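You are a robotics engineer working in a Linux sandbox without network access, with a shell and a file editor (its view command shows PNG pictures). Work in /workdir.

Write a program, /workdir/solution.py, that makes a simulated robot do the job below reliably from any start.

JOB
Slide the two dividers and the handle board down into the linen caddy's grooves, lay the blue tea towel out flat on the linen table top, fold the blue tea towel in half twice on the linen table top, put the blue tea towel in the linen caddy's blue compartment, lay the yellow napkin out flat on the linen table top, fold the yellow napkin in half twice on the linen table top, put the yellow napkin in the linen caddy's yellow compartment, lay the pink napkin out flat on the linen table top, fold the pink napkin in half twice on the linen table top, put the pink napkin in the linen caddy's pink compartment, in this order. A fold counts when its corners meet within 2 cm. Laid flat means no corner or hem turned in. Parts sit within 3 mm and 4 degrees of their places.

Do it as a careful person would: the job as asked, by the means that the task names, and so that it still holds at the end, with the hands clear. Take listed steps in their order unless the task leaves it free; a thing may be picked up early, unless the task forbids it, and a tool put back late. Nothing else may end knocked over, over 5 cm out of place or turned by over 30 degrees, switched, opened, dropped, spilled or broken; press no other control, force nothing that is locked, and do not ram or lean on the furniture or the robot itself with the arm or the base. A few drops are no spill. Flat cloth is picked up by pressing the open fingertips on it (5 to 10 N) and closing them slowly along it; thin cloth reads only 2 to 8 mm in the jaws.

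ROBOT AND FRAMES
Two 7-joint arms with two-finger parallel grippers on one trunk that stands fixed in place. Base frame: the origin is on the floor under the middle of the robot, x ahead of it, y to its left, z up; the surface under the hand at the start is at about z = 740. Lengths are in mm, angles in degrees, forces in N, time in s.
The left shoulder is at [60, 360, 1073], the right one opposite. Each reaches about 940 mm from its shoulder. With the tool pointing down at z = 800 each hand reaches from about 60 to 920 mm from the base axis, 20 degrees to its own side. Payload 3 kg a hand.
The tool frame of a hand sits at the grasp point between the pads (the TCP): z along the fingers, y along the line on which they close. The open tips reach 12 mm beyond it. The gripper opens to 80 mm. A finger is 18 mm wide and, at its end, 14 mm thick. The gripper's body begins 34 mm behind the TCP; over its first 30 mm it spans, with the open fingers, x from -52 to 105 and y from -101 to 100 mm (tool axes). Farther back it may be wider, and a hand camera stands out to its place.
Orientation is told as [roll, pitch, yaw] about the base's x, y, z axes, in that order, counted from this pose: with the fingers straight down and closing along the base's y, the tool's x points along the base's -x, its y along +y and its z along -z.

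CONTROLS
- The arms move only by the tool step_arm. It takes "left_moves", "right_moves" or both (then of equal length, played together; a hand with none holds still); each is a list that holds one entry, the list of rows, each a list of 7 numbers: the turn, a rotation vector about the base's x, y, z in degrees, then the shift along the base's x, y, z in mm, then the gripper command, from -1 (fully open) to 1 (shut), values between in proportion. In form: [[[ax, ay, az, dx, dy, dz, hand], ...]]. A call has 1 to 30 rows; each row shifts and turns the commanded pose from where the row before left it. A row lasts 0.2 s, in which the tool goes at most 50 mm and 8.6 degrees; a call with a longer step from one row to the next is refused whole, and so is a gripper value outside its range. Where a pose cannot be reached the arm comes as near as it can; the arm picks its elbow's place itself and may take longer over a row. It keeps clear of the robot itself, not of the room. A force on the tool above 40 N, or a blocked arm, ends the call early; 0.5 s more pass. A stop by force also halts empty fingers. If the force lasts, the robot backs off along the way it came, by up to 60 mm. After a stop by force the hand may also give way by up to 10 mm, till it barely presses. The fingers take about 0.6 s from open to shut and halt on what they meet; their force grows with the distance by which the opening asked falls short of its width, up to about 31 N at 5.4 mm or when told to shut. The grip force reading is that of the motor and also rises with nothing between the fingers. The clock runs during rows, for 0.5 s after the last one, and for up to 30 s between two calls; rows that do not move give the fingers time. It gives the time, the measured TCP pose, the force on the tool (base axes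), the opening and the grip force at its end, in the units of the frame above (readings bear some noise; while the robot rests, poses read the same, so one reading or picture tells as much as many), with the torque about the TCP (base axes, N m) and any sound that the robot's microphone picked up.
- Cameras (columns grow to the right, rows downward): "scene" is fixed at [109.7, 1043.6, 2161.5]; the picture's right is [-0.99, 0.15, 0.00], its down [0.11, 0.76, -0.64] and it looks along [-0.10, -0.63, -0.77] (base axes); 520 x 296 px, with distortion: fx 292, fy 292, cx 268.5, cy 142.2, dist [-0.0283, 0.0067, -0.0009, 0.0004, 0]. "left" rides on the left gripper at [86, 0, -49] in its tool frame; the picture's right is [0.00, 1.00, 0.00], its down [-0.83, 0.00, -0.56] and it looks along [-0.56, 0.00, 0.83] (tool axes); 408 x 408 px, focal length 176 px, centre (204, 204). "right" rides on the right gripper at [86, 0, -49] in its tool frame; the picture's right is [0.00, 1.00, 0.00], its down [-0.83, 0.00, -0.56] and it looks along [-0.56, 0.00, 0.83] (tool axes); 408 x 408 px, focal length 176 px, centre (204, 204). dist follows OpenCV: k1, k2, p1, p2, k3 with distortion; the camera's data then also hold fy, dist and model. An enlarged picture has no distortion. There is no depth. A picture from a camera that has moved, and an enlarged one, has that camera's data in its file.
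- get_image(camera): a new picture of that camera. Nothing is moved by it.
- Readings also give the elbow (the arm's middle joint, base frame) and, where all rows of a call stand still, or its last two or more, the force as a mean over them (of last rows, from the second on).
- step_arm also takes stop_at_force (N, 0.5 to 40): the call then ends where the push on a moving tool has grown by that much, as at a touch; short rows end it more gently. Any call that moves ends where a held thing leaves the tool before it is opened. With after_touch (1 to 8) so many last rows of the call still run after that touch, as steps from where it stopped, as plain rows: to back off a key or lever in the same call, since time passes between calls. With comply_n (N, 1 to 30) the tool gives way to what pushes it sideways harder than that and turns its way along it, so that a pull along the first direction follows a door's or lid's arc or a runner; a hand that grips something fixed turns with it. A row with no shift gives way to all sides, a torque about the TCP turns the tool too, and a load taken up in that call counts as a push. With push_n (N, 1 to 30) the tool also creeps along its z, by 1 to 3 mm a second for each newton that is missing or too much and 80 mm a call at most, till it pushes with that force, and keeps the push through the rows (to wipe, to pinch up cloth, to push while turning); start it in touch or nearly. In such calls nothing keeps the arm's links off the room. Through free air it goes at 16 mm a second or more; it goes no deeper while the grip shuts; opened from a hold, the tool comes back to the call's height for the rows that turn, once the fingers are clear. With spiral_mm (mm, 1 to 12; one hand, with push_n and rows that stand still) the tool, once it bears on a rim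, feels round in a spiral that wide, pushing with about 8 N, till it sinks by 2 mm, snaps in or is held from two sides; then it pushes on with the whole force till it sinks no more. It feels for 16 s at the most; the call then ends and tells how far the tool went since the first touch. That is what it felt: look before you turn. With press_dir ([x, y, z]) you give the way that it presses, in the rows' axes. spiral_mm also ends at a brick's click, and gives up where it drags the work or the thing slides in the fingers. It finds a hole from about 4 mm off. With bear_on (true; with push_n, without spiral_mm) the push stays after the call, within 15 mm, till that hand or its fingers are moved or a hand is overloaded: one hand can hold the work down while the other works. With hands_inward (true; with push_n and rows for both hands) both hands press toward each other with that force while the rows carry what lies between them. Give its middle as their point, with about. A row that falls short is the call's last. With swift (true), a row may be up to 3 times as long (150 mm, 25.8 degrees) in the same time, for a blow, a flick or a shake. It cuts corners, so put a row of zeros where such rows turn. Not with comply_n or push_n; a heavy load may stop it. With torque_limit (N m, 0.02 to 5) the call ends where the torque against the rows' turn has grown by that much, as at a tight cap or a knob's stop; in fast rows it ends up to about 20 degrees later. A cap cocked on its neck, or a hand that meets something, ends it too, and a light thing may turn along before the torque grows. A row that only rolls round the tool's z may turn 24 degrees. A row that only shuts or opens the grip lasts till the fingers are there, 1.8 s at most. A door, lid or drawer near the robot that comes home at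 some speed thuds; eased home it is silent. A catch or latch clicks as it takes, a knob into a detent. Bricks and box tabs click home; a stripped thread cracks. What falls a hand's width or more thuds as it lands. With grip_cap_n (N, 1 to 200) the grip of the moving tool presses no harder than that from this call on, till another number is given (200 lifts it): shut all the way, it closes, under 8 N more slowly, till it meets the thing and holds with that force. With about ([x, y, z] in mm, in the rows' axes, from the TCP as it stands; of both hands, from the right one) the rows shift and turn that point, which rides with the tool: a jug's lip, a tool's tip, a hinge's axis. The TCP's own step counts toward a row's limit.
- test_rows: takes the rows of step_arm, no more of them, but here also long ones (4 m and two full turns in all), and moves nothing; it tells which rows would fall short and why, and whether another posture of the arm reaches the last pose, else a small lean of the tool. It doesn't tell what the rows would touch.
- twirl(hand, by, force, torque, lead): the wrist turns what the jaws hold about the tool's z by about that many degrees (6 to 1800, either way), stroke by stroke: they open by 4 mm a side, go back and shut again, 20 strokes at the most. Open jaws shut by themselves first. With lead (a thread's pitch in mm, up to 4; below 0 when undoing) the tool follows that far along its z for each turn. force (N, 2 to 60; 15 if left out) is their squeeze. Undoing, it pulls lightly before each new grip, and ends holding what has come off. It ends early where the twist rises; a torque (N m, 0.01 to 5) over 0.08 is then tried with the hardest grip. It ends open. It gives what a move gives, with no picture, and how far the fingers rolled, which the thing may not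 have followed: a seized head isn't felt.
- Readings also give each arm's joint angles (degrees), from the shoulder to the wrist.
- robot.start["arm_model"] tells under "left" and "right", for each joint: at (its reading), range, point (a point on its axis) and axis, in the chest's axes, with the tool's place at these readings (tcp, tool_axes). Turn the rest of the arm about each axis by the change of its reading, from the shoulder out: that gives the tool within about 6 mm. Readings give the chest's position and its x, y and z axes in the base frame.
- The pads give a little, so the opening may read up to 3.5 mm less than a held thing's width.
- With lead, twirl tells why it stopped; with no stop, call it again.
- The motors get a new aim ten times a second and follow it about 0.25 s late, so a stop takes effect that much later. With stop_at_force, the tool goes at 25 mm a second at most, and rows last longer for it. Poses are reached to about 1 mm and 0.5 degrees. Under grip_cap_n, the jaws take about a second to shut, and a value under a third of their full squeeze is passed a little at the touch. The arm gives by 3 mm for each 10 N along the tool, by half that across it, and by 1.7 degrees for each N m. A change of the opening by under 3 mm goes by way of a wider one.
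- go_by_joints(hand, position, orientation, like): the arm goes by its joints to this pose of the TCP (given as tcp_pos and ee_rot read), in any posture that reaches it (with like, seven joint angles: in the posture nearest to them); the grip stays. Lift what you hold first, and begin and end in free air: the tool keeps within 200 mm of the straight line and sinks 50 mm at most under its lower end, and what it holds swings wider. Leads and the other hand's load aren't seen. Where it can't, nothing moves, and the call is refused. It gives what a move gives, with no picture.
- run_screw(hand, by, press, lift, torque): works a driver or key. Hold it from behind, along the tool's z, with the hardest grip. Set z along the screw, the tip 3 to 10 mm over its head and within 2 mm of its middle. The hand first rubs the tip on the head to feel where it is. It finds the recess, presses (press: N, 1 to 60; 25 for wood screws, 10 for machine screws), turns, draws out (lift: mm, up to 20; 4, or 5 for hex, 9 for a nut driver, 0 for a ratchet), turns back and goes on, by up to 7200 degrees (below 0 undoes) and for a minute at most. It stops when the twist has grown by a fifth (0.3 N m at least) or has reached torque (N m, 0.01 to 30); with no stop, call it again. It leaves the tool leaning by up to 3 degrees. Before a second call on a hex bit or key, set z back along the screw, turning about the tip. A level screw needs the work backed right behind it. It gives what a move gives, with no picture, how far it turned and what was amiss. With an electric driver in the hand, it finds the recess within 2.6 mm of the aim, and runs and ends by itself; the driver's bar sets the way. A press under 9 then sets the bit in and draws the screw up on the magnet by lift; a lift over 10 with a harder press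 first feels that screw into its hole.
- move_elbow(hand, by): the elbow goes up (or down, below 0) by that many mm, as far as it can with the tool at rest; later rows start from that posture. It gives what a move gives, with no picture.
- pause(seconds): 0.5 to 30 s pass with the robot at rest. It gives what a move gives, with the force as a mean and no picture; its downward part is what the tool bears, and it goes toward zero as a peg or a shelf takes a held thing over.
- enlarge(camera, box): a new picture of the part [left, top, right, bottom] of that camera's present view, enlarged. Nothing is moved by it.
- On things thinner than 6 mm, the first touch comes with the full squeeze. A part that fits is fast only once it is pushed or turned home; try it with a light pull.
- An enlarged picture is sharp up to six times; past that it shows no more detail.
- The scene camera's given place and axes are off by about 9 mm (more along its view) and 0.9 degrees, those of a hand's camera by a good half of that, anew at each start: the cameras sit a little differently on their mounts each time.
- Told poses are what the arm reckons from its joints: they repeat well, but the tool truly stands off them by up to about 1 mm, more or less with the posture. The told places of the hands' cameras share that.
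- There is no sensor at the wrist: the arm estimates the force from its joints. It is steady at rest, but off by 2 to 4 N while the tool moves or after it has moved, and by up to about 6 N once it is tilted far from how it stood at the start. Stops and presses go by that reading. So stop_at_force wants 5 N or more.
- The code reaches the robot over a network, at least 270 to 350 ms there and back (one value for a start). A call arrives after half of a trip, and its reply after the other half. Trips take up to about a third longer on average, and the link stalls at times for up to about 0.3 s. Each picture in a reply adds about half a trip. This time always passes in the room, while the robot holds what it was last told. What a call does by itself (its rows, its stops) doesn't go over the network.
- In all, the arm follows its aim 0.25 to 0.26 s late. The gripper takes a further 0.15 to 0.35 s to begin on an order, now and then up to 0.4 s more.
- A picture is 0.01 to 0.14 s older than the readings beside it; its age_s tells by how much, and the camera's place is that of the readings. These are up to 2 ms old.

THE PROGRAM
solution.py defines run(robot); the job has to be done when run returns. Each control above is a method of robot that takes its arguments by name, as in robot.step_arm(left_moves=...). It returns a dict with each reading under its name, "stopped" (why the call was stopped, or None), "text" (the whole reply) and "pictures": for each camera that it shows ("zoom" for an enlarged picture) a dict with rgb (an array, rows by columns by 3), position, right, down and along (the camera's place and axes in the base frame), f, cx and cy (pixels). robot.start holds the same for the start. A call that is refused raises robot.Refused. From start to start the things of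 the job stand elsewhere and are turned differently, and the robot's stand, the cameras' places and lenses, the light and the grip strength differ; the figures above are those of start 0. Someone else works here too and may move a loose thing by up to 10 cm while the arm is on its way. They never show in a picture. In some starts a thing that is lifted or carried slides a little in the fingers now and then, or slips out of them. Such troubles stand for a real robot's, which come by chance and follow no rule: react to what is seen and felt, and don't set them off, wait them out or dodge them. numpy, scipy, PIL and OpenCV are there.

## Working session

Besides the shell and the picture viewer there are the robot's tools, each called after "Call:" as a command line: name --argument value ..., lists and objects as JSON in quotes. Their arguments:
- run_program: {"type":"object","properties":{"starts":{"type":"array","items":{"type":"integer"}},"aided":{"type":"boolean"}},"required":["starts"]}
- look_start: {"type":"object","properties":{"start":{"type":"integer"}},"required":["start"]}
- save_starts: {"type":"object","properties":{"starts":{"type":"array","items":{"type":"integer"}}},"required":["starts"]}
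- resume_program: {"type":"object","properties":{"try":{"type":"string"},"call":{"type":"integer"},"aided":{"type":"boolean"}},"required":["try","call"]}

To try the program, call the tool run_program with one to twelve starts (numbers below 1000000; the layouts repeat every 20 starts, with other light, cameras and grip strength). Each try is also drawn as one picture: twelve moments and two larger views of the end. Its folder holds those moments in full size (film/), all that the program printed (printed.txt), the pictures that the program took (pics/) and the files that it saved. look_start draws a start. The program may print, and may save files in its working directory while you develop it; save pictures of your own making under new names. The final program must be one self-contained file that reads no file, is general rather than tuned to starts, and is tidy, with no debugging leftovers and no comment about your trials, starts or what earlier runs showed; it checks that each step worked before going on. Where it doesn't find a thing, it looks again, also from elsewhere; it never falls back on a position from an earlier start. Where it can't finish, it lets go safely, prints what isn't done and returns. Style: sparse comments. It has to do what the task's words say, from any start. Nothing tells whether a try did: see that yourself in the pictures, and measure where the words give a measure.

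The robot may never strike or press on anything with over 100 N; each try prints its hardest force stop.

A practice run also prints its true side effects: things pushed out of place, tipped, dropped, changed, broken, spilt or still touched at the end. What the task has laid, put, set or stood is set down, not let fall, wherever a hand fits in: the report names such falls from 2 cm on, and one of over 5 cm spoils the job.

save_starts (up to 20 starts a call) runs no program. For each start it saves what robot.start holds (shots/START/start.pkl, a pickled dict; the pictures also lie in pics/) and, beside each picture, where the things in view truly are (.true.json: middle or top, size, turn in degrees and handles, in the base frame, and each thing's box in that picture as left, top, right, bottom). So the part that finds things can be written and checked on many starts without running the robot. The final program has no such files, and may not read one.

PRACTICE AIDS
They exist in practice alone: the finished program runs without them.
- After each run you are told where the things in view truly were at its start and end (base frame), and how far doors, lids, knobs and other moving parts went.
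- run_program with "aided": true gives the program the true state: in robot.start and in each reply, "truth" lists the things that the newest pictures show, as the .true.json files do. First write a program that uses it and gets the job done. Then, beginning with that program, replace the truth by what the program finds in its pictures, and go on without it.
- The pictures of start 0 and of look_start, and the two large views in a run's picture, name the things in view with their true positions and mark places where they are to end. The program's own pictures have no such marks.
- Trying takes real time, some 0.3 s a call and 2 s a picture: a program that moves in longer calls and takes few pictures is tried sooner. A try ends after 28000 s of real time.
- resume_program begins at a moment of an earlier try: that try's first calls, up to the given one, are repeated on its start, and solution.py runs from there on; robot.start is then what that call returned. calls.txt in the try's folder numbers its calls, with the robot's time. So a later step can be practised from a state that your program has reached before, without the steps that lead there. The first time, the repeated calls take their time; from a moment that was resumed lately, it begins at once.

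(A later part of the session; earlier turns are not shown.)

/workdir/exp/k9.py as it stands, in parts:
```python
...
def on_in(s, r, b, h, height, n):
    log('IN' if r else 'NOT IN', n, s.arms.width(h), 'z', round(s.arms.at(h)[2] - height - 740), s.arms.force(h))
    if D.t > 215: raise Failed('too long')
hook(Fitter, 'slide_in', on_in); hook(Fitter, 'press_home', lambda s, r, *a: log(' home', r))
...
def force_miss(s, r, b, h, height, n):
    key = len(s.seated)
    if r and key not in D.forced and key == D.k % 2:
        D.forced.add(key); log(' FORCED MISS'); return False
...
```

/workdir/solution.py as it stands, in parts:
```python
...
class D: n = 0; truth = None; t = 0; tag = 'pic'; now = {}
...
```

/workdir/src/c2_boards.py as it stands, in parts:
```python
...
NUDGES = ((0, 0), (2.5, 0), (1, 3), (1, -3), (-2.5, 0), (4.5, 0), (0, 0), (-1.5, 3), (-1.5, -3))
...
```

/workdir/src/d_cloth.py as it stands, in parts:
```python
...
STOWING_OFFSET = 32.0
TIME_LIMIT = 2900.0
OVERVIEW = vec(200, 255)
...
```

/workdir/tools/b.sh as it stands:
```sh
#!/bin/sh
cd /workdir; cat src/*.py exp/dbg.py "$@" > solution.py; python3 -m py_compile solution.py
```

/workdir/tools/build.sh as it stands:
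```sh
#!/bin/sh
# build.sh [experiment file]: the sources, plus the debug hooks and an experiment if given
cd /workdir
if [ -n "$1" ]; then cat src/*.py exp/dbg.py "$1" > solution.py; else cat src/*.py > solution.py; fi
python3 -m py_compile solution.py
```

Call:
run_program --starts '[1000,1029,1041,1042,1043,1046,1053,1054,1057,1058]' --aided true

```text
start 1000: the program ran to its end; ended at 216 s after 102 calls; force stops 0; side effects: ln divider1 is still touched; picture: runs/075_start1000/film.png
truly, at the start (base frame, mm): caddy handle board middle [809.0, -18.0, 780.0], turned -91.0 degrees; white divider middle [733.0, -17.0, 765.0], turned -91.0 degrees; white divider middle [771.0, -17.0, 765.0], turned -91.0 degrees; blue tea towel middle [599.0, 7.0, 757.0], its own corners [[565.0, 61.0, 741.0], [482.0, -31.0, 741.0], [678.0, -35.0, 741.0], [622.0, 133.0, 741.0]], 40% lying open; linen table top top [724.0, -11.0, 740.0], turned -90.0 degrees; linen caddy's blue compartment top [676.0, -395.0, 748.0], turned -90.0 degrees; yellow napkin middle [493.0, 292.0, 757.0], its own corners [[410.0, 374.0, 744.0], [403.0, 260.0, 741.0], [506.0, 206.0, 741.0], [608.0, 329.0, 744.0]], 34% lying open; linen caddy's yellow compartment top [510.0, -395.0, 748.0], turned -90.0 degrees; pink napkin middle [718.0, 392.0, 756.0], its own corners [[726.0, 502.0, 741.0], [744.0, 440.0, 741.0], [769.0, 369.0, 751.0], [646.0, 418.0, 741.0]], 29% lying open; linen caddy's pink compartment top [842.0, -395.0, 748.0], turned -90.0 degrees; linen caddy middle [676.0, -395.0, 779.0], turned -90.0 degrees; slotted holder middle [771.0, -17.0, 748.0], turned -91.0 degrees
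truly, at the end (base frame, mm): caddy handle board middle [808.0, -18.0, 780.0], turned -91.0 degrees; white divider middle [593.0, -395.0, 768.0], turned -90.0 degrees; white divider middle [759.0, -398.0, 785.0], turned -91.0 degrees; blue tea towel middle [599.0, 7.0, 757.0], its own corners [[565.0, 61.0, 741.0], [482.0, -31.0, 741.0], [677.0, -35.0, 741.0], [622.0, 133.0, 741.0]], 40% lying open; linen caddy's blue compartment top [676.0, -394.0, 748.0], turned -90.0 degrees; yellow napkin middle [493.0, 292.0, 757.0], its own corners [[410.0, 374.0, 744.0], [403.0, 260.0, 741.0], [506.0, 206.0, 741.0], [608.0, 329.0, 744.0]], 34% lying open; linen caddy's yellow compartment top [510.0, -394.0, 748.0], turned -90.0 degrees; pink napkin middle [718.0, 392.0, 756.0], its own corners [[726.0, 502.0, 741.0], [744.0, 440.0, 741.0], [769.0, 369.0, 751.0], [646.0, 418.0, 741.0]], 29% lying open; linen caddy's pink compartment top [842.0, -393.0, 748.0], turned -90.0 degrees; linen caddy middle [676.0, -394.0, 779.0], turned -90.0 degrees; slotted holder middle [770.0, -17.0, 748.0], turned -91.0 degrees

start 1029: the program ran to its end; ended at 254 s after 113 calls; force stops 0; side effects: ln divider1 is still touched; picture: runs/075_start1029/film.png
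truly, at the start (base frame, mm): caddy handle board middle [671.0, 31.0, 780.0], turned -88.0 degrees; white divider middle [595.0, 29.0, 765.0], turned -88.0 degrees; white divider middle [633.0, 30.0, 765.0], turned -88.0 degrees; blue tea towel middle [450.0, 156.0, 756.0], its own corners [[415.0, 211.0, 741.0], [332.0, 119.0, 741.0], [528.0, 114.0, 741.0], [472.0, 283.0, 741.0]], 41% lying open; linen table top top [574.0, 139.0, 740.0], turned -90.0 degrees; linen caddy's blue compartment top [526.0, -245.0, 748.0], turned -90.0 degrees; yellow napkin middle [358.0, 530.0, 757.0], its own corners [[260.0, 586.0, 741.0], [297.0, 460.0, 741.0], [402.0, 467.0, 741.0], [465.0, 592.0, 746.0]], 32% lying open; linen caddy's yellow compartment top [360.0, -245.0, 748.0], turned -90.0 degrees; pink napkin middle [623.0, 498.0, 756.0], its own corners [[675.0, 605.0, 753.0], [643.0, 554.0, 741.0], [635.0, 372.0, 741.0], [568.0, 532.0, 741.0]], 29% lying open; linen caddy's pink compartment top [692.0, -245.0, 748.0], turned -90.0 degrees; slotted holder middle [633.0, 30.0, 748.0], turned -88.0 degrees; caddy leaflet middle [818.0, 200.0, 873.0], turned -90.0 degrees; linen caddy middle [526.0, -245.0, 779.0], turned -90.0 degrees
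truly, at the end (base frame, mm): caddy handle board middle [681.0, 32.0, 780.0], turned -88.0 degrees; white divider middle [441.0, -241.0, 768.0], turned -90.0 degrees; white divider middle [607.0, -241.0, 786.0], turned -90.0 degrees; blue tea towel middle [450.0, 156.0, 756.0], its own corners [[415.0, 211.0, 741.0], [332.0, 119.0, 741.0], [528.0, 114.0, 741.0], [472.0, 283.0, 741.0]], 41% lying open; linen table top top [574.0, 139.0, 740.0], turned -90.0 degrees; linen caddy's blue compartment top [524.0, -240.0, 748.0], turned -90.0 degrees; yellow napkin middle [358.0, 530.0, 757.0], its own corners [[260.0, 586.0, 741.0], [297.0, 460.0, 741.0], [402.0, 467.0, 741.0], [465.0, 592.0, 746.0]], 32% lying open; linen caddy's yellow compartment top [358.0, -240.0, 748.0], turned -90.0 degrees; pink napkin middle [623.0, 498.0, 756.0], its own corners [[675.0, 605.0, 753.0], [643.0, 554.0, 741.0], [635.0, 372.0, 741.0], [568.0, 532.0, 741.0]], 29% lying open; linen caddy's pink compartment top [690.0, -240.0, 748.0], turned -90.0 degrees; linen caddy middle [524.0, -240.0, 779.0], turned -90.0 degrees; slotted holder middle [637.0, 30.0, 748.0], turned -88.0 degrees

start 1041: the program ran to its end; ended at 253 s after 109 calls; force stops 0; side effects: ln divider1 is still touched; picture: runs/075_start1041/film.png
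truly, at the start (base frame, mm): caddy handle board middle [721.0, -40.0, 780.0], turned -77.0 degrees; white divider middle [646.0, -56.0, 765.0], turned -77.0 degrees; white divider middle [684.0, -48.0, 765.0], turned -77.0 degrees; blue tea towel middle [499.0, 57.0, 756.0], its own corners [[465.0, 111.0, 741.0], [382.0, 19.0, 741.0], [577.0, 15.0, 741.0], [522.0, 183.0, 741.0]], 40% lying open; linen table top top [624.0, 39.0, 740.0], turned -90.0 degrees; linen caddy's blue compartment top [576.0, -345.0, 748.0], turned -90.0 degrees; yellow napkin middle [414.0, 425.0, 755.0], its own corners [[342.0, 514.0, 741.0], [320.0, 363.0, 741.0], [446.0, 358.0, 744.0], [522.0, 471.0, 743.0]], 36% lying open; linen caddy's yellow compartment top [410.0, -345.0, 748.0], turned -90.0 degrees; pink napkin middle [687.0, 336.0, 755.0], its own corners [[675.0, 449.0, 741.0], [702.0, 384.0, 741.0], [739.0, 240.0, 741.0], [637.0, 363.0, 741.0]], 31% lying open; linen caddy's pink compartment top [742.0, -345.0, 748.0], turned -90.0 degrees; slotted holder middle [684.0, -48.0, 748.0], turned -77.0 degrees; linen caddy middle [576.0, -345.0, 779.0], turned -90.0 degrees; caddy leaflet middle [868.0, 100.0, 873.0], turned -90.0 degrees
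truly, at the end (base frame, mm): caddy handle board middle [724.0, -39.0, 780.0], turned -78.0 degrees; white divider middle [492.0, -341.0, 768.0], turned -90.0 degrees; white divider middle [655.0, -341.0, 789.0], turned -89.0 degrees; blue tea towel middle [499.0, 57.0, 756.0], its own corners [[465.0, 111.0, 741.0], [382.0, 19.0, 741.0], [577.0, 15.0, 741.0], [522.0, 183.0, 741.0]], 40% lying open; linen caddy's blue compartment top [575.0, -341.0, 748.0], turned -90.0 degrees; yellow napkin middle [414.0, 425.0, 755.0], its own corners [[342.0, 514.0, 741.0], [320.0, 363.0, 741.0], [446.0, 358.0, 744.0], [522.0, 471.0, 743.0]], 36% lying open; linen caddy's yellow compartment top [409.0, -341.0, 748.0], turned -90.0 degrees; pink napkin middle [687.0, 336.0, 755.0], its own corners [[675.0, 449.0, 741.0], [702.0, 384.0, 741.0], [739.0, 240.0, 741.0], [637.0, 363.0, 741.0]], 31% lying open; linen caddy's pink compartment top [741.0, -340.0, 748.0], turned -90.0 degrees; linen caddy middle [575.0, -341.0, 779.0], turned -90.0 degrees; slotted holder middle [684.0, -48.0, 748.0], turned -78.0 degrees

start 1042: the program ran to its end; ended at 231 s after 97 calls; force stops 0; side effects: ln divider0 is still touched; picture: runs/075_start1042/film.png
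truly, at the start (base frame, mm): caddy handle board middle [761.0, -163.0, 780.0], turned -87.0 degrees; white divider middle [685.0, -167.0, 765.0], turned -87.0 degrees; white divider middle [723.0, -165.0, 765.0], turned -87.0 degrees; blue tea towel middle [550.0, -43.0, 756.0], its own corners [[515.0, 11.0, 741.0], [432.0, -81.0, 741.0], [628.0, -85.0, 741.0], [572.0, 83.0, 741.0]], 40% lying open; linen table top top [674.0, -61.0, 740.0], turned -90.0 degrees; linen caddy's blue compartment top [626.0, -445.0, 748.0], turned -90.0 degrees; yellow napkin middle [472.0, 366.0, 758.0], its own corners [[394.0, 448.0, 756.0], [367.0, 343.0, 741.0], [467.0, 282.0, 742.0], [596.0, 399.0, 744.0]], 34% lying open; linen caddy's yellow compartment top [460.0, -445.0, 748.0], turned -90.0 degrees; pink napkin middle [706.0, 339.0, 756.0], its own corners [[730.0, 448.0, 741.0], [712.0, 367.0, 742.0], [751.0, 246.0, 742.0], [647.0, 366.0, 741.0]], 29% lying open; linen caddy's pink compartment top [792.0, -445.0, 748.0], turned -90.0 degrees; linen caddy middle [626.0, -445.0, 779.0], turned -90.0 degrees; slotted holder middle [723.0, -165.0, 748.0], turned -87.0 degrees
truly, at the end (base frame, mm): caddy handle board middle [761.0, -163.0, 780.0], turned -87.0 degrees; white divider middle [541.0, -439.0, 786.0], turned -91.0 degrees; white divider middle [723.0, -165.0, 765.0], turned -87.0 degrees; blue tea towel middle [550.0, -43.0, 756.0], its own corners [[515.0, 11.0, 741.0], [432.0, -81.0, 741.0], [628.0, -85.0, 741.0], [572.0, 83.0, 741.0]], 40% lying open; linen caddy's blue compartment top [623.0, -436.0, 748.0], turned -92.0 degrees; yellow napkin middle [472.0, 366.0, 758.0], its own corners [[394.0, 448.0, 756.0], [367.0, 343.0, 741.0], [467.0, 282.0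, 742.0], [596.0, 399.0, 744.0]], 34% lying open; linen caddy's yellow compartment top [457.0, -431.0, 748.0], turned -92.0 degrees; pink napkin middle [706.0, 339.0, 756.0], its own corners [[730.0, 448.0, 741.0], [712.0, 367.0, 742.0], [751.0, 246.0, 742.0], [647.0, 366.0, 741.0]], 29% lying open; linen caddy's pink compartment top [789.0, -440.0, 748.0], turned -92.0 degrees; linen caddy middle [623.0, -436.0, 779.0], turned -92.0 degrees; slotted holder middle [723.0, -165.0, 748.0], turned -87.0 degrees

start 1043: the program ran to its end; ended at 247 s after 112 calls; force stops 0; side effects: ln divider1 is still touched; picture: runs/075_start1043/film.png
truly, at the start (base frame, mm): caddy handle board middle [770.0, -61.0, 780.0], turned -94.0 degrees; white divider middle [694.0, -56.0, 765.0], turned -94.0 degrees; white divider middle [732.0, -59.0, 765.0], turned -94.0 degrees; blue tea towel middle [550.0, 6.0, 756.0], its own corners [[515.0, 61.0, 741.0], [432.0, -31.0, 741.0], [628.0, -36.0, 741.0], [572.0, 133.0, 741.0]], 41% lying open; linen table top top [674.0, -11.0, 740.0], turned -90.0 degrees; linen caddy's blue compartment top [626.0, -395.0, 748.0], turned -90.0 degrees; yellow napkin middle [451.0, 342.0, 759.0], its own corners [[358.0, 393.0, 742.0], [382.0, 285.0, 741.0], [484.0, 239.0, 741.0], [574.0, 392.0, 742.0]], 36% lying open; linen caddy's yellow compartment top [460.0, -395.0, 748.0], turned -90.0 degrees; pink napkin middle [727.0, 359.0, 756.0], its own corners [[712.0, 458.0, 741.0], [735.0, 400.0, 741.0], [737.0, 332.0, 780.0], [658.0, 409.0, 741.0]], 30% lying open; linen caddy's pink compartment top [792.0, -395.0, 748.0], turned -90.0 degrees; linen caddy middle [626.0, -395.0, 779.0], turned -90.0 degrees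; slotted holder middle [732.0, -59.0, 748.0], turned -94.0 degrees
truly, at the end (base frame, mm): caddy handle board middle [773.0, -62.0, 780.0], turned -94.0 degrees; white divider middle [544.0, -389.0, 768.0], turned -90.0 degrees; white divider middle [709.0, -388.0, 768.0], turned -90.0 degrees; blue tea towel middle [550.0, 6.0, 756.0], its own corners [[515.0, 61.0, 741.0], [432.0, -31.0, 741.0], [628.0, -36.0, 741.0], [572.0, 133.0, 741.0]], 41% lying open; linen table top top [674.0, -11.0, 740.0], turned -90.0 degrees; linen caddy's blue compartment top [626.0, -388.0, 748.0], turned -90.0 degrees; yellow napkin middle [451.0, 342.0, 759.0], its own corners [[358.0, 393.0, 742.0], [382.0, 285.0, 741.0], [484.0, 239.0, 741.0], [574.0, 392.0, 742.0]], 36% lying open; linen caddy's yellow compartment top [460.0, -389.0, 748.0], turned -90.0 degrees; pink napkin middle [727.0, 359.0, 756.0], its own corners [[712.0, 458.0, 741.0], [735.0, 400.0, 741.0], [737.0, 332.0, 780.0], [658.0, 409.0, 741.0]], 30% lying open; linen caddy's pink compartment top [792.0, -387.0, 748.0], turned -90.0 degrees; linen caddy middle [626.0, -388.0, 779.0], turned -90.0 degrees; slotted holder middle [732.0, -59.0, 748.0], turned -94.0 degrees

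start 1046: the program ran to its end; ended at 269 s after 124 calls; force stops 0; side effects: ln end is still touched; picture: runs/075_start1046/film.png
truly, at the start (base frame, mm): caddy handle board middle [770.0, -196.0, 780.0], turned -98.0 degrees; white divider middle [695.0, -185.0, 765.0], turned -98.0 degrees; white divider middle [732.0, -190.0, 765.0], turned -98.0 degrees; blue tea towel middle [550.0, -94.0, 756.0], its own corners [[515.0, -39.0, 741.0], [432.0, -131.0, 741.0], [628.0, -136.0, 741.0], [572.0, 33.0, 741.0]], 41% lying open; linen table top top [674.0, -111.0, 740.0], turned -90.0 degrees; linen caddy's blue compartment top [626.0, -495.0, 748.0], turned -90.0 degrees; yellow napkin middle [457.0, 201.0, 758.0], its own corners [[363.0, 270.0, 763.0], [369.0, 144.0, 741.0], [491.0, 135.0, 744.0], [544.0, 285.0, 742.0]], 34% lying open; linen caddy's yellow compartment top [460.0, -495.0, 748.0], turned -90.0 degrees; pink napkin middle [725.0, 250.0, 757.0], its own corners [[764.0, 358.0, 743.0], [742.0, 293.0, 741.0], [707.0, 106.0, 741.0], [652.0, 273.0, 741.0]], 33% lying open; linen caddy's pink compartment top [792.0, -495.0, 748.0], turned -90.0 degrees; linen caddy middle [626.0, -495.0, 779.0], turned -90.0 degrees; slotted holder middle [732.0, -190.0, 748.0], turned -98.0 degrees
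truly, at the end (base frame, mm): caddy handle board middle [377.0, -496.0, 800.0], turned -90.0 degrees; white divider middle [544.0, -492.0, 768.0], turned -90.0 degrees; white divider middle [709.0, -492.0, 768.0], turned -90.0 degrees; blue tea towel middle [550.0, -94.0, 756.0], its own corners [[515.0, -39.0, 741.0], [432.0, -131.0, 741.0], [628.0, -136.0, 741.0], [572.0, 33.0, 741.0]], 41% lying open; linen table top top [674.0, -111.0, 740.0], turned -90.0 degrees; linen caddy's blue compartment top [626.0, -492.0, 748.0], turned -90.0 degrees; yellow napkin middle [457.0, 201.0, 758.0], its own corners [[363.0, 270.0, 763.0], [369.0, 144.0, 741.0], [491.0, 135.0, 744.0], [544.0, 285.0, 742.0]], 34% lying open; linen caddy's yellow compartment top [460.0, -491.0, 748.0], turned -90.0 degrees; linen caddy's pink compartment top [792.0, -492.0, 748.0], turned -90.0 degrees; linen caddy middle [626.0, -492.0, 779.0], turned -90.0 degrees

start 1053: the program ran to its end; ended at 220 s after 102 calls; force stops 0; side effects: ln divider1 is still touched; picture: runs/075_start1053/film.png
truly, at the start (base frame, mm): caddy handle board middle [785.0, 74.0, 780.0], turned -90.0 degrees; white divider middle [709.0, 74.0, 765.0], turned -90.0 degrees; white divider middle [747.0, 74.0, 765.0], turned -90.0 degrees; blue tea towel middle [550.0, 156.0, 756.0], its own corners [[515.0, 211.0, 741.0], [432.0, 119.0, 741.0], [628.0, 114.0, 741.0], [572.0, 283.0, 741.0]], 41% lying open; linen table top top [674.0, 139.0, 740.0], turned -90.0 degrees; linen caddy's blue compartment top [626.0, -245.0, 748.0], turned -90.0 degrees; yellow napkin middle [474.0, 441.0, 760.0], its own corners [[392.0, 515.0, 744.0], [398.0, 393.0, 741.0], [482.0, 357.0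, 741.0], [597.0, 485.0, 743.0]], 33% lying open; linen caddy's yellow compartment top [460.0, -245.0, 748.0], turned -90.0 degrees; pink napkin middle [727.0, 468.0, 753.0], its own corners [[732.0, 581.0, 741.0], [745.0, 518.0, 741.0], [721.0, 311.0, 741.0], [661.0, 522.0, 741.0]], 43% lying open; linen caddy's pink compartment top [792.0, -245.0, 748.0], turned -90.0 degrees
truly, at the end (base frame, mm): caddy handle board middle [793.0, 75.0, 780.0], turned -88.0 degrees; white divider middle [544.0, -245.0, 768.0], turned -90.0 degrees; white divider middle [709.0, -245.0, 768.0], turned -90.0 degrees; blue tea towel middle [550.0, 156.0, 756.0], its own corners [[515.0, 211.0, 741.0], [432.0, 119.0, 741.0], [628.0, 114.0, 741.0], [572.0, 283.0, 741.0]], 41% lying open; linen caddy's blue compartment top [627.0, -245.0, 748.0], turned -90.0 degrees; yellow napkin middle [474.0, 441.0, 760.0], its own corners [[392.0, 515.0, 744.0], [398.0, 393.0, 741.0], [482.0, 357.0, 741.0], [597.0, 485.0, 743.0]], 33% lying open; linen caddy's yellow compartment top [461.0, -244.0, 748.0], turned -90.0 degrees; pink napkin middle [727.0, 468.0, 753.0], its own corners [[732.0, 581.0, 741.0], [745.0, 518.0, 741.0], [721.0, 311.0, 741.0], [661.0, 522.0, 741.0]], 43% lying open; linen caddy's pink compartment top [793.0, -245.0, 748.0], turned -90.0 degrees; linen caddy middle [627.0, -245.0, 779.0], turned -90.0 degrees; slotted holder middle [750.0, 74.0, 748.0], turned -88.0 degrees

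start 1054: the program ran to its end; ended at 224 s after 105 calls; force stops 0; side effects: none; picture: runs/075_start1054/film.png
truly, at the start (base frame, mm): caddy handle board middle [813.0, -46.0, 780.0], turned -87.0 degrees; white divider middle [737.0, -49.0, 765.0], turned -87.0 degrees; white divider middle [775.0, -47.0, 765.0], turned -87.0 degrees; blue tea towel middle [599.0, 7.0, 757.0], its own corners [[565.0, 61.0, 741.0], [482.0, -31.0, 741.0], [678.0, -35.0, 741.0], [622.0, 133.0, 741.0]], 40% lying open; linen table top top [724.0, -11.0, 740.0], turned -90.0 degrees; linen caddy's blue compartment top [676.0, -395.0, 748.0], turned -90.0 degrees; yellow napkin middle [533.0, 414.0, 759.0], its own corners [[440.0, 476.0, 745.0], [435.0, 376.0, 741.0], [562.0, 351.0, 746.0], [641.0, 475.0, 745.0]], 32% lying open; linen caddy's yellow compartment top [510.0, -395.0, 748.0], turned -90.0 degrees; pink napkin middle [795.0, 352.0, 757.0], its own corners [[804.0, 477.0, 757.0], [815.0, 410.0, 741.0], [822.0, 231.0, 748.0], [733.0, 353.0, 742.0]], 34% lying open; linen caddy's pink compartment top [842.0, -395.0, 748.0], turned -90.0 degrees; linen caddy middle [676.0, -395.0, 779.0], turned -90.0 degrees; slotted holder middle [775.0, -47.0, 748.0], turned -87.0 degrees
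truly, at the end (base frame, mm): caddy handle board middle [816.0, -45.0, 780.0], turned -87.0 degrees; white divider middle [593.0, -392.0, 768.0], turned -90.0 degrees; white divider middle [759.0, -391.0, 768.0], turned -90.0 degrees; blue tea towel middle [599.0, 7.0, 757.0], its own corners [[565.0, 61.0, 741.0], [482.0, -31.0, 741.0], [678.0, -35.0, 741.0], [622.0, 133.0, 741.0]], 40% lying open; linen table top top [724.0, -11.0, 740.0], turned -90.0 degrees; linen caddy's blue compartment top [676.0, -392.0, 748.0], turned -90.0 degrees; yellow napkin middle [533.0, 414.0, 759.0], its own corners [[440.0, 476.0, 745.0], [435.0, 376.0, 741.0], [562.0, 351.0, 746.0], [641.0, 475.0, 745.0]], 32% lying open; linen caddy's yellow compartment top [510.0, -391.0, 748.0], turned -90.0 degrees; pink napkin middle [795.0, 352.0, 757.0], its own corners [[804.0, 477.0, 757.0], [815.0, 410.0, 741.0], [822.0, 231.0, 748.0], [733.0, 353.0, 742.0]], 34% lying open; linen caddy's pink compartment top [842.0, -392.0, 748.0], turned -90.0 degrees; linen caddy middle [676.0, -392.0, 779.0], turned -90.0 degrees; slotted holder middle [775.0, -47.0, 748.0], turned -87.0 degrees

start 1057: the program ran to its end; ended at 235 s after 113 calls; force stops 0; side effects: ln divider1 is still touched; picture: runs/075_start1057/film.png
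truly, at the start (base frame, mm): caddy handle board middle [832.0, -145.0, 780.0], turned -93.0 degrees; white divider middle [756.0, -142.0, 765.0], turned -93.0 degrees; white divider middle [794.0, -143.0, 765.0], turned -93.0 degrees; blue tea towel middle [600.0, -43.0, 756.0], its own corners [[565.0, 11.0, 741.0], [482.0, -81.0, 741.0], [678.0, -85.0, 741.0], [622.0, 83.0, 741.0]], 41% lying open; linen table top top [724.0, -61.0, 740.0], turned -90.0 degrees; linen caddy's blue compartment top [676.0, -445.0, 748.0], turned -90.0 degrees; yellow napkin middle [503.0, 297.0, 757.0], its own corners [[445.0, 373.0, 741.0], [413.0, 239.0, 741.0], [532.0, 232.0, 745.0], [605.0, 358.0, 747.0]], 33% lying open; linen caddy's yellow compartment top [510.0, -445.0, 748.0], turned -90.0 degrees; pink napkin middle [747.0, 258.0, 754.0], its own corners [[740.0, 367.0, 741.0], [762.0, 304.0, 741.0], [720.0, 109.0, 766.0], [693.0, 298.0, 741.0]], 40% lying open; linen caddy's pink compartment top [842.0, -445.0, 748.0], turned -90.0 degrees; linen caddy middle [676.0, -445.0, 779.0], turned -90.0 degrees
truly, at the end (base frame, mm): caddy handle board middle [831.0, -145.0, 780.0], turned -93.0 degrees; white divider middle [593.0, -443.0, 768.0], turned -90.0 degrees; white divider middle [760.0, -443.0, 768.0], turned -90.0 degrees; blue tea towel middle [600.0, -43.0, 756.0], its own corners [[565.0, 11.0, 741.0], [482.0, -81.0, 741.0], [678.0, -85.0, 741.0], [622.0, 83.0, 741.0]], 41% lying open; linen table top top [724.0, -61.0, 740.0], turned -90.0 degrees; linen caddy's blue compartment top [677.0, -443.0, 748.0], turned -90.0 degrees; yellow napkin middle [503.0, 297.0, 757.0], its own corners [[445.0, 373.0, 741.0], [413.0, 239.0, 741.0], [532.0, 232.0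, 745.0], [605.0, 358.0, 747.0]], 33% lying open; linen caddy's yellow compartment top [511.0, -443.0, 748.0], turned -90.0 degrees; pink napkin middle [747.0, 258.0, 754.0], its own corners [[740.0, 367.0, 741.0], [762.0, 304.0, 741.0], [720.0, 109.0, 766.0], [693.0, 298.0, 741.0]], 40% lying open; linen caddy's pink compartment top [843.0, -443.0, 748.0], turned -90.0 degrees; linen caddy middle [677.0, -443.0, 779.0], turned -90.0 degrees; slotted holder middle [793.0, -143.0, 748.0], turned -93.0 degrees

start 1058: the program ran to its end; ended at 216 s after 102 calls; force stops 0; side effects: none; picture: runs/075_start1058/film.png
truly, at the start (base frame, mm): caddy handle board middle [768.0, 90.0, 780.0], turned -94.0 degrees; white divider middle [693.0, 95.0, 765.0], turned -94.0 degrees; white divider middle [730.0, 92.0, 765.0], turned -94.0 degrees; blue tea towel middle [550.0, 156.0, 756.0], its own corners [[515.0, 211.0, 741.0], [432.0, 119.0, 741.0], [628.0, 114.0, 741.0], [572.0, 283.0, 741.0]], 41% lying open; linen table top top [674.0, 139.0, 740.0], turned -90.0 degrees; linen caddy's blue compartment top [626.0, -245.0, 748.0], turned -90.0 degrees; yellow napkin middle [460.0, 501.0, 756.0], its own corners [[370.0, 579.0, 745.0], [357.0, 465.0, 741.0], [484.0, 418.0, 750.0], [582.0, 534.0, 747.0]], 34% lying open; linen caddy's yellow compartment top [460.0, -245.0, 748.0], turned -90.0 degrees; pink napkin middle [710.0, 506.0, 756.0], its own corners [[682.0, 604.0, 749.0], [719.0, 546.0, 741.0], [745.0, 449.0, 741.0], [673.0, 540.0, 741.0]], 27% lying open; linen caddy's pink compartment top [792.0, -245.0, 748.0], turned -90.0 degrees; slotted holder middle [730.0, 92.0, 748.0], turned -94.0 degrees; linen caddy middle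 [626.0, -245.0, 779.0], turned -90.0 degrees; caddy leaflet middle [918.0, 200.0, 873.0], turned -90.0 degrees
truly, at the end (base frame, mm): caddy handle board middle [768.0, 90.0, 780.0], turned -94.0 degrees; white divider middle [474.0, 4.0, 743.0], turned 0.0 degrees; white divider middle [730.0, 92.0, 765.0], turned -94.0 degrees; blue tea towel middle [550.0, 156.0, 756.0], its own corners [[515.0, 211.0, 741.0], [432.0, 119.0, 741.0], [628.0, 114.0, 741.0], [572.0, 283.0, 741.0]], 41% lying open; linen table top top [674.0, 139.0, 740.0], turned -90.0 degrees; linen caddy's blue compartment top [626.0, -243.0, 748.0], turned -90.0 degrees; yellow napkin middle [460.0, 501.0, 756.0], its own corners [[370.0, 579.0, 745.0], [357.0, 465.0, 741.0], [484.0, 418.0, 750.0], [582.0, 534.0, 747.0]], 34% lying open; linen caddy's yellow compartment top [460.0, -243.0, 748.0], turned -90.0 degrees; pink napkin middle [710.0, 506.0, 756.0], its own corners [[682.0, 604.0, 749.0], [719.0, 546.0, 741.0], [745.0, 449.0, 741.0], [673.0, 540.0, 741.0]], 27% lying open; linen caddy's pink compartment top [792.0, -244.0, 748.0], turned -90.0 degrees; slotted holder middle [730.0, 92.0, 748.0], turned -94.0 degrees; linen caddy middle [626.0, -243.0, 779.0], turned -90.0 degrees
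```

```bash
cd /workdir; sed -i 's/^TIME_LIMIT = 2900.0/TIME_LIMIT = 6000.0/' src/d_cloth.py; tools/build.sh; for d in runs/075_start*; do echo "== $d"; cut -c1-190 $d/log.txt | grep -v '^\[.*\] *hold\|mount'; done
```

```text
== runs/075_start1000
[   0    0] layout 0
[  60   30] find [736. -21. 765.  87.   0.   0.]
[ 105   51]  aim near divider along -0.6 across -0.8 yaw 0.2 tilt 1 caddy err [ 0.2 -2.1 -0.9] grip [-44.6  -0.  -19.5   0.   -2.1   0.4]
[ 162   82] IN (0, 0) 5.2 z 8 [-0.6 -0.8  0.8]
[ 162   82]  FORCED MISS
[ 169   84]  wedged False z 58 holds True caddy [ 675.8 -395.4   -1.1] ([676.0, -393.0, 779.0], -90.0)
[ 214  103]  aim near divider along 5.0 across 0.3 yaw -0.5 tilt 0 caddy err [-0.2 -2.6 -1.1] grip [-47.2  -0.3 -10.    0.3  -1.1  -0.8]
[ 279  129] IN (2.5, 0) 5.8 z 7 [ 0.2  2.4 -0.2]
[ 308  143]  home True
[ 327  152] find [776. -23. 765. -93.   0.   0.]
[ 353  166] NOT IN (0, 0) 5.5 z 74 [-1.9 -0.3 -1.3]
[ 353  166]  wedged False z 74 holds True caddy [ 675.8 -395.6   -1.1] ([676.0, -395.0, 779.0], -90.0)
[ 400  186]  aim far divider along 5.5 across -0.2 yaw -0.8 tilt 1 caddy err [ 1.5  0.7 -0.7] grip [-45.9   0.6  -9.9  -0.   -2.5  -0.3]
[ 484  216] NOT IN (2.5, 0) 5.5 z 31 [-0.6 -3.   0.4]
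[ 484  216] FAILED too long
[ 484  216] END
== runs/075_start1029
[   0    0] layout 9
[  71   34] find [595.  31. 765. -88.   0.   0.]
[ 110   54]  aim near divider along 0.4 across 1.7 yaw 0.6 tilt 1 caddy err [1.1 2.4 0.4] grip [-45.9   2.  -18.8  -0.3  -2.4   1.5]
[ 177   85] IN (0, 0) 5.5 z 8 [-2.2  2.4  1.4]
[ 201  100]  home True
[ 219  109] find [635.  33. 765.  93.   0.   0.]
[ 257  128]  aim far divider along 0.1 across 1.3 yaw 0.4 tilt 0 caddy err [1.4 1.1 0.1] grip [-45.    1.9 -18.7  -0.4  -1.9   1.4]
[ 310  154] NOT IN (0, 0) 5.5 z 18 [-1.2  1.1  1.3]
[ 317  156]  wedged False z 58 holds True caddy [ 526.2 -241.6    0.1] ([525.0, -242.0, 779.0], -90.0)
[ 381  175]  aim far divider along 2.8 across -1.3 yaw 0.2 tilt 0 caddy err [1.4 0.7 0.1] grip [-45.4   0.3  -9.9   0.1  -1.1  -0. ]
[ 458  206] IN (2.5, 0) 5.5 z 7 [-0.9 -0.6  0.9]
[ 458  206]  FORCED MISS
[ 467  209]  wedged False z 58 holds True caddy [ 526.3 -241.4    0.1] ([525.0, -242.0, 779.0], -90.0)
[ 533  229]  aim far divider along -0.3 across 2.4 yaw -0.2 tilt 0 caddy err [1.4 0.6 0.1] grip [-45.9   0.1  -9.9   0.1  -0.7  -0. ]
[ 590  254] NOT IN (1, 3) 5.5 z 20 [ 0.8 -0.8  0.9]
[ 590  254] FAILED too long
[ 590  254] END
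== runs/075_start1041
[   0    0] layout 1
[  52   27] REACH right (row 6: the arm is stretched; short by 15.0 mm and 2.0 degrees) [670.7, -116.9, 1090.4]
[  65   30] find [648. -57. 765. 102.   0.   0.]
[ 105   51]  aim near divider along 0.4 across -0.3 yaw -0.1 tilt 1 caddy err [ 0.4 -1.3 -0.8] grip [-46.    0.3 -18.7  -0.2  -0.1   0.9]
[ 162   78] IN (0, 0) 5.5 z 8 [-1.2  3.4  1.4]
[ 185   93]  home True
[ 196  100] REACH right (row 6: the arm is stretched; short by 16.0 mm and 2.0 degrees) [671.0, -120.1, 1089.6]
[ 205  104] find [684. -46. 765. 102.   0.   0.]
[ 242  124]  aim far divider along -0.1 across -0.5 yaw 0.2 tilt 0 caddy err [ 0.8  1.6 -0.9] grip [-44.7   0.8 -19.4  -0.7  -0.7  -0.3]
[ 305  155] IN (0, 0) 5.1 z 8 [-0.7  3.  -1. ]
[ 305  155]  FORCED MISS
[ 313  158]  wedged False z 58 holds True caddy [ 576.3 -341.3   -0.8] ([576.0, -343.0, 779.0], -90.0)
[ 372  178]  aim far divider along 4.7 across 1.6 yaw 0.0 tilt 1 caddy err [ 0.4  1.8 -0.8] grip [-46.4   2.1 -10.   -0.8  -0.2  -0.2]
[ 430  203] NOT IN (2.5, 0) 5.5 z 31 [-0.7  2.5  2.1]
[ 438  205]  wedged False z 57 holds True caddy [ 576.6 -339.5   -0.6] ([576.0, -341.0, 779.0], -90.0)
[ 496  225]  aim far divider along 3.0 across 4.8 yaw 0.6 tilt 0 caddy err [ 0.6  1.2 -0.6] grip [-45.4   2.9 -10.   -0.7   0.1  -0. ]
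[ 568  253] NOT IN (1, 3) 5.5 z 22 [2.1 2.2 2.2]
[ 568  253] FAILED too long
[ 568  253] END
== runs/075_start1042
[   0    0] layout 2
[  61   32] find [ 685. -169.  765.   92.    0.    0.]
[ 104   53]  aim near divider along -0.2 across -0.7 yaw 0.1 tilt 1 caddy err [-0.6 -0.8 -0.3] grip [-44.9  -0.1 -18.6  -0.   -0.3   0.5]
[ 157   82] IN (0, 0) 5.0 z 11 [ 0.7 -0.8 -0.5]
[ 157   82]  FORCED MISS
[ 163   84]  wedged False z 57 holds True caddy [ 625.3 -444.4   -0.5] ([626.0, -443.0, 779.0], -90.0)
[ 209  103]  aim near divider along 3.6 across 0.8 yaw -0.6 tilt 1 caddy err [-0.7 -1.4 -0.5] grip [-46.1   1.1 -10.    0.   -2.5  -0.3]
[ 274  129] NOT IN (2.5, 0) 5.6 z 31 [2.2 2.3 1.4]
[ 281  130]  wedged False z 57 holds True caddy [ 625.4 -441.2   -0.9] ([626.0, -440.0, 779.0], -91.0)
[ 336  149]  aim near divider along 3.4 across 5.0 yaw 0.6 tilt 0 caddy err [-0.9 -1.   0.3] grip [-46.4   1.  -10.    0.   -2.1  -0.3]
[ 404  180] NOT IN (1, 3) 5.6 z 18 [4.7 0.2 1. ]
[ 410  182]  wedged False z 58 holds True caddy [ 622.5 -440.8   -1.4] ([623.0, -440.0, 779.0], -91.0)
[ 466  201]  aim near divider along 1.3 across -1.7 yaw 0.0 tilt 0 caddy err [-0.7 -0.7 -0.3] grip [-45.2   1.1 -10.   -0.1  -2.5  -0.2]
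[ 534  231] NOT IN (1, -3) 5.6 z 31 [0.9 0.6 0.9]
[ 534  231] FAILED too long
[ 534  231] END
== runs/075_start1043
[   0    0] layout 3
[  60   30] find [693. -56. 765.  86.   0.   0.]
[ 100   50]  aim near divider along -0.3 across -0.8 yaw 0.1 tilt 1 caddy err [-0.6  1.4 -0.1] grip [-45.3  -0.1 -19.   -0.2  -2.2   0.7]
[ 149   76] IN (0, 0) 5.1 z 8 [-1.7  1.1  0.3]
[ 170   90]  home True
[ 189  101] find [731. -58. 765. -94.   0.   0.]
[ 227  120]  aim far divider along 0.9 across -0.2 yaw -0.7 tilt 1 caddy err [-0.8  1.7 -0.5] grip [-44.5  -0.2 -19.    0.1  -0.7  -0.7]
[ 296  149] IN (0, 0) 5.1 z 9 [ 0.7  2.5 -1.6]
[ 296  149]  FORCED MISS
[ 305  151]  wedged False z 58 holds True caddy [ 624.9 -389.9   -0.4] ([626.0, -392.0, 779.0], -90.0)
[ 352  170]  aim far divider along 3.1 across -2.2 yaw -1.5 tilt 0 caddy err [-0.9  1.9 -0.5] grip [-46.4  -2.5 -10.    0.1  -1.1  -0.6]
[ 416  200] NOT IN (2.5, 0) 5.5 z 31 [-1.5  2.1  0.5]
[ 422  202]  wedged False z 58 holds True caddy [ 625.3 -387.4   -0.1] ([626.0, -389.0, 779.0], -90.0)
[ 482  221]  aim far divider along 0.5 across 1.0 yaw -0.3 tilt 0 caddy err [-0.8  2.1 -0.1] grip [-45.9  -2.6 -10.    0.1  -0.8  -0.7]
[ 533  247] IN (1, 3) 5.5 z 8 [2.  3.3 0.6]
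[ 533  247] FAILED too long
[ 533  247] END
== runs/075_start1046
[   0    0] layout 6
[  57   30] find [ 694. -183.  765.  -98.    0.    0.]
[  97   50]  aim near divider along 0.4 across -0.2 yaw -0.1 tilt 0 caddy err [0.3 2.3 0.2] grip [-45.2   0.6 -18.1   0.   -0.   -0.3]
[ 143   76] IN (0, 0) 5.3 z 8 [1.  1.  0.4]
[ 143   76]  FORCED MISS
[ 149   78]  wedged False z 58 holds True caddy [ 626.2 -491.2    0. ] ([626.0, -494.0, 779.0], -90.0)
[ 190   97]  aim near divider along 0.7 across -0.5 yaw 0.5 tilt 0 caddy err [0.3 2.5 0.1] grip [-45.7  -0.3  -9.9   0.   -0.9  -0. ]
[ 250  124] IN (2.5, 0) 5.5 z 7 [-1.1  0.   0.6]
[ 280  139]  home True
[ 303  148] find [ 732. -187.  765.   82.    0.    0.]
[ 340  167]  aim far divider along -0.1 across -0.7 yaw -0.0 tilt 1 caddy err [ 1.1  1.5 -0. ] grip [-45.3   0.6 -18.1   0.1  -0.2   0.1]
[ 401  198] IN (0, 0) 5.3 z 8 [ 1.7  0.  -0.2]
[ 427  213]  home True
[ 447  223] find [ 771. -194.  765.   82.    0.    0.]
[ 497  244]  aim handle board along 2.0 across -0.6 yaw 0.1 tilt 4 caddy err [0.9 2.6 0.1] grip [-45.7   0.3 -49.    0.2   0.4  -0.3]
[ 548  268] NOT IN (0, 0) 5.5 z 31 [ 0.2  0.7 -1.2]
[ 548  268] FAILED too long
[ 548  268] END
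== runs/075_start1053
[   0    0] layout 13
[  64   30] find [709.  74. 765. -89.   0.   0.]
[ 102   51]  aim near divider along 1.0 across -1.1 yaw 0.1 tilt 1 caddy err [2.  0.4 0.5] grip [-46.4   0.7 -19.4   0.9  -0.2  -0.9]
[ 162   80] IN (0, 0) 5.0 z 8 [-1.6 -1.1  0.3]
[ 185   94]  home True
[ 206  105] find [749.  75. 765.  91.   0.   0.]
[ 231  119] NOT IN (0, 0) 5.2 z 75 [ 0.6  0.3 -0.4]
[ 231  119]  wedged False z 75 holds True caddy [ 628.  -244.6    0.5] ([626.0, -244.0, 779.0], -90.0)
[ 277  138]  aim far divider along 4.2 across -2.0 yaw 0.0 tilt 0 caddy err [ 2.2 -1.1  0.4] grip [-46.6  -0.1 -10.    0.9  -0.2  -0.3]
[ 347  167] IN (2.5, 0) 5.6 z 8 [-0.1  2.8 -0.7]
[ 347  167]  FORCED MISS
[ 356  170]  wedged False z 58 holds True caddy [ 629.2 -245.6    0.3] ([627.0, -245.0, 779.0], -90.0)
[ 411  189]  aim far divider along 1.9 across 0.9 yaw -0.9 tilt 0 caddy err [ 2.3 -0.4  0.3] grip [-45.8   0.1 -10.    0.9  -0.4  -0.3]
[ 483  220] IN (1, 3) 5.6 z 8 [ 0.2 -0.9  0.3]
[ 483  220] FAILED too long
[ 483  220] END
== runs/075_start1054
[   0    0] layout 14
[  66   31] find [738. -55. 765.  92.   0.   0.]
[ 109   52]  aim near divider along 0.1 across -0.3 yaw -0.1 tilt 1 caddy err [-0.8  0.3 -0.2] grip [-45.8  -0.8 -19.6  -0.   -2.2   0.3]
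[ 165   79] IN (0, 0) 5.0 z 8 [-0.2  0.1 -0.7]
[ 165   79]  FORCED MISS
[ 171   81]  wedged False z 58 holds True caddy [ 675.  -393.9   -0.3] ([676.0, -394.0, 779.0], -90.0)
[ 215  100]  aim near divider along 1.5 across 0.8 yaw 0.0 tilt 1 caddy err [-0.8 -0.  -0.3] grip [-46.9  -0.1 -10.   -0.1  -3.2  -0.2]
[ 287  131] IN (2.5, 0) 5.5 z 8 [-0.4 -0.3  1.6]
[ 313  146]  home True
[ 336  156] find [775. -46. 765. -87.   0.   0.]
[ 388  177]  aim far divider along -0.2 across 0.7 yaw -0.2 tilt 0 caddy err [-1.   1.2 -0.5] grip [-45.   -0.8 -18.6   0.   -3.5   0.2]
[ 456  208] IN (0, 0) 5.3 z 8 [ 0.  -0.8  0.2]
[ 486  224]  home True
[ 486  224] FAILED too long
[ 486  224] END
== runs/075_start1057
[   0    0] layout 17
[  63   29] find [ 756. -143.  765.  -93.    0.    0.]
[ 101   49]  aim near divider along -0.4 across 0.0 yaw 0.2 tilt 1 caddy err [-0.9 -0.8 -0.4] grip [-45.4  -0.3 -19.   -0.4  -0.8   0.1]
[ 159   76] IN (0, 0) 5.1 z 8 [-0.5  0.8 -1.5]
[ 184   91]  home True
[ 202  100] find [ 792. -144.  765.  -93.    0.    0.]
[ 225  115] NOT IN (0, 0) 5.1 z 74 [-1.1 -0.7 -1.6]
[ 225  115]  wedged False z 74 holds True caddy [ 675.1 -445.8   -0.4] ([676.0, -444.0, 779.0], -90.0)
[ 256  130] STOP stopped in row 1 (right hand): the held thing left the tool; the commanded pose is now the ['right_moves'] 
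[ 256  130] NOT IN (2.5, 0) 0.0 z 74 [ 1.1 -0.2 -1.3]
[ 256  130]  wedged False z 74 holds False caddy [ 675.1 -445.8   -0.4] ([676.0, -444.0, 779.0], -90.0)
[ 278  140] find [ 510. -198.  761.  180.   -0.    6.]
[ 324  162]  aim far divider along 1.0 across 4.9 yaw -0.3 tilt 0 caddy err [-1.1  0.6 -0.6] grip [-44.3   0.5 -10.2  -0.2  -0.2  -0.2]
[ 397  187] NOT IN (1, 3) 5.4 z 42 [-0.8  0.6  2.3]
[ 402  189]  wedged False z 57 holds True caddy [ 674.6 -443.6   -0.6] ([676.0, -443.0, 779.0], -90.0)
[ 455  208]  aim far divider along 1.6 across -1.8 yaw 0.0 tilt 1 caddy err [-1.2 -0.4 -0.6] grip [-45.6   0.5 -10.   -0.2  -0.5  -0.2]
[ 526  235] IN (1, -3) 5.4 z 8 [-1.4 -0.6 -0.2]
[ 526  235] FAILED too long
[ 526  235] END
== runs/075_start1058
[   0    0] layout 18
[  59   26] find [691.  87. 765.  86.   0.   0.]
[  97   47]  aim near divider along -0.4 across 0.8 yaw 0.1 tilt 1 caddy err [-1.  -0.3 -0.3] grip [-45.6  -0.1 -19.1  -0.2  -0.   -0.9]
[ 162   77] IN (0, 0) 5.3 z 8 [ 0.7 -1.5  2.4]
[ 162   77]  FORCED MISS
[ 169   80]  wedged False z 58 holds True caddy [ 625.  -243.6   -0.6] ([626.0, -243.0, 779.0], -90.0)
[ 181   85] STOP stopped in row 15 (right hand): the held thing left the tool; the commanded pose is now th ['right_moves'] 
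[ 200   93] find [ 493.  -44.  750. -166.    1. -102.]
[ 200   93] rescue near divider [ 493.  -44.  750. -166.    1. -102.]
[ 310  151] STOP stopped in row 15 (right hand): the held thing left the tool; the commanded pose is now th ['right_moves'] 
[ 310  151] NOT IN (2.5, 0) 0.0 z 58 [ 1.5 -1.8 -1.3]
[ 310  151]  wedged False z 58 holds False caddy [ 625.  -243.6   -0.6] ([626.0, -243.0, 779.0], -90.0)
[ 339  162] find [ 569. -204.  746.  -97.   23.   94.]
[ 339  162] rescue near divider [ 569. -204.  746.  -97.   23.   94.]
[ 449  216] FAILED too long
[ 449  216] END
```

```bash
cd /workdir; python3 - <<'E'
import re
p='/workdir/src/c2_boards.py'; s=open(p).read()
s2=re.sub(r'^NUDGES = .*$', 'NUDGES = ((0, 0), (0, 0), (-1.5, 0), (-0.5, -2), (2.5, 0), (0, 0), (0, 2), (-3, 0), (4.5, 0))', s, flags=re.M)
assert s2!=s; open(p,'w').write(s2)
s=open('/workdir/exp/k9.py').read()
s=s.replace("if r and key not in D.forced and key == D.k % 2:","if r:").replace('D.t > 215','D.t > 195')
open('/workdir/exp/k10.py','w').write(s)
E
tools/build.sh; cp solution.py final_C.py; tools/b.sh exp/k10.py
```

```text
(no output)
```

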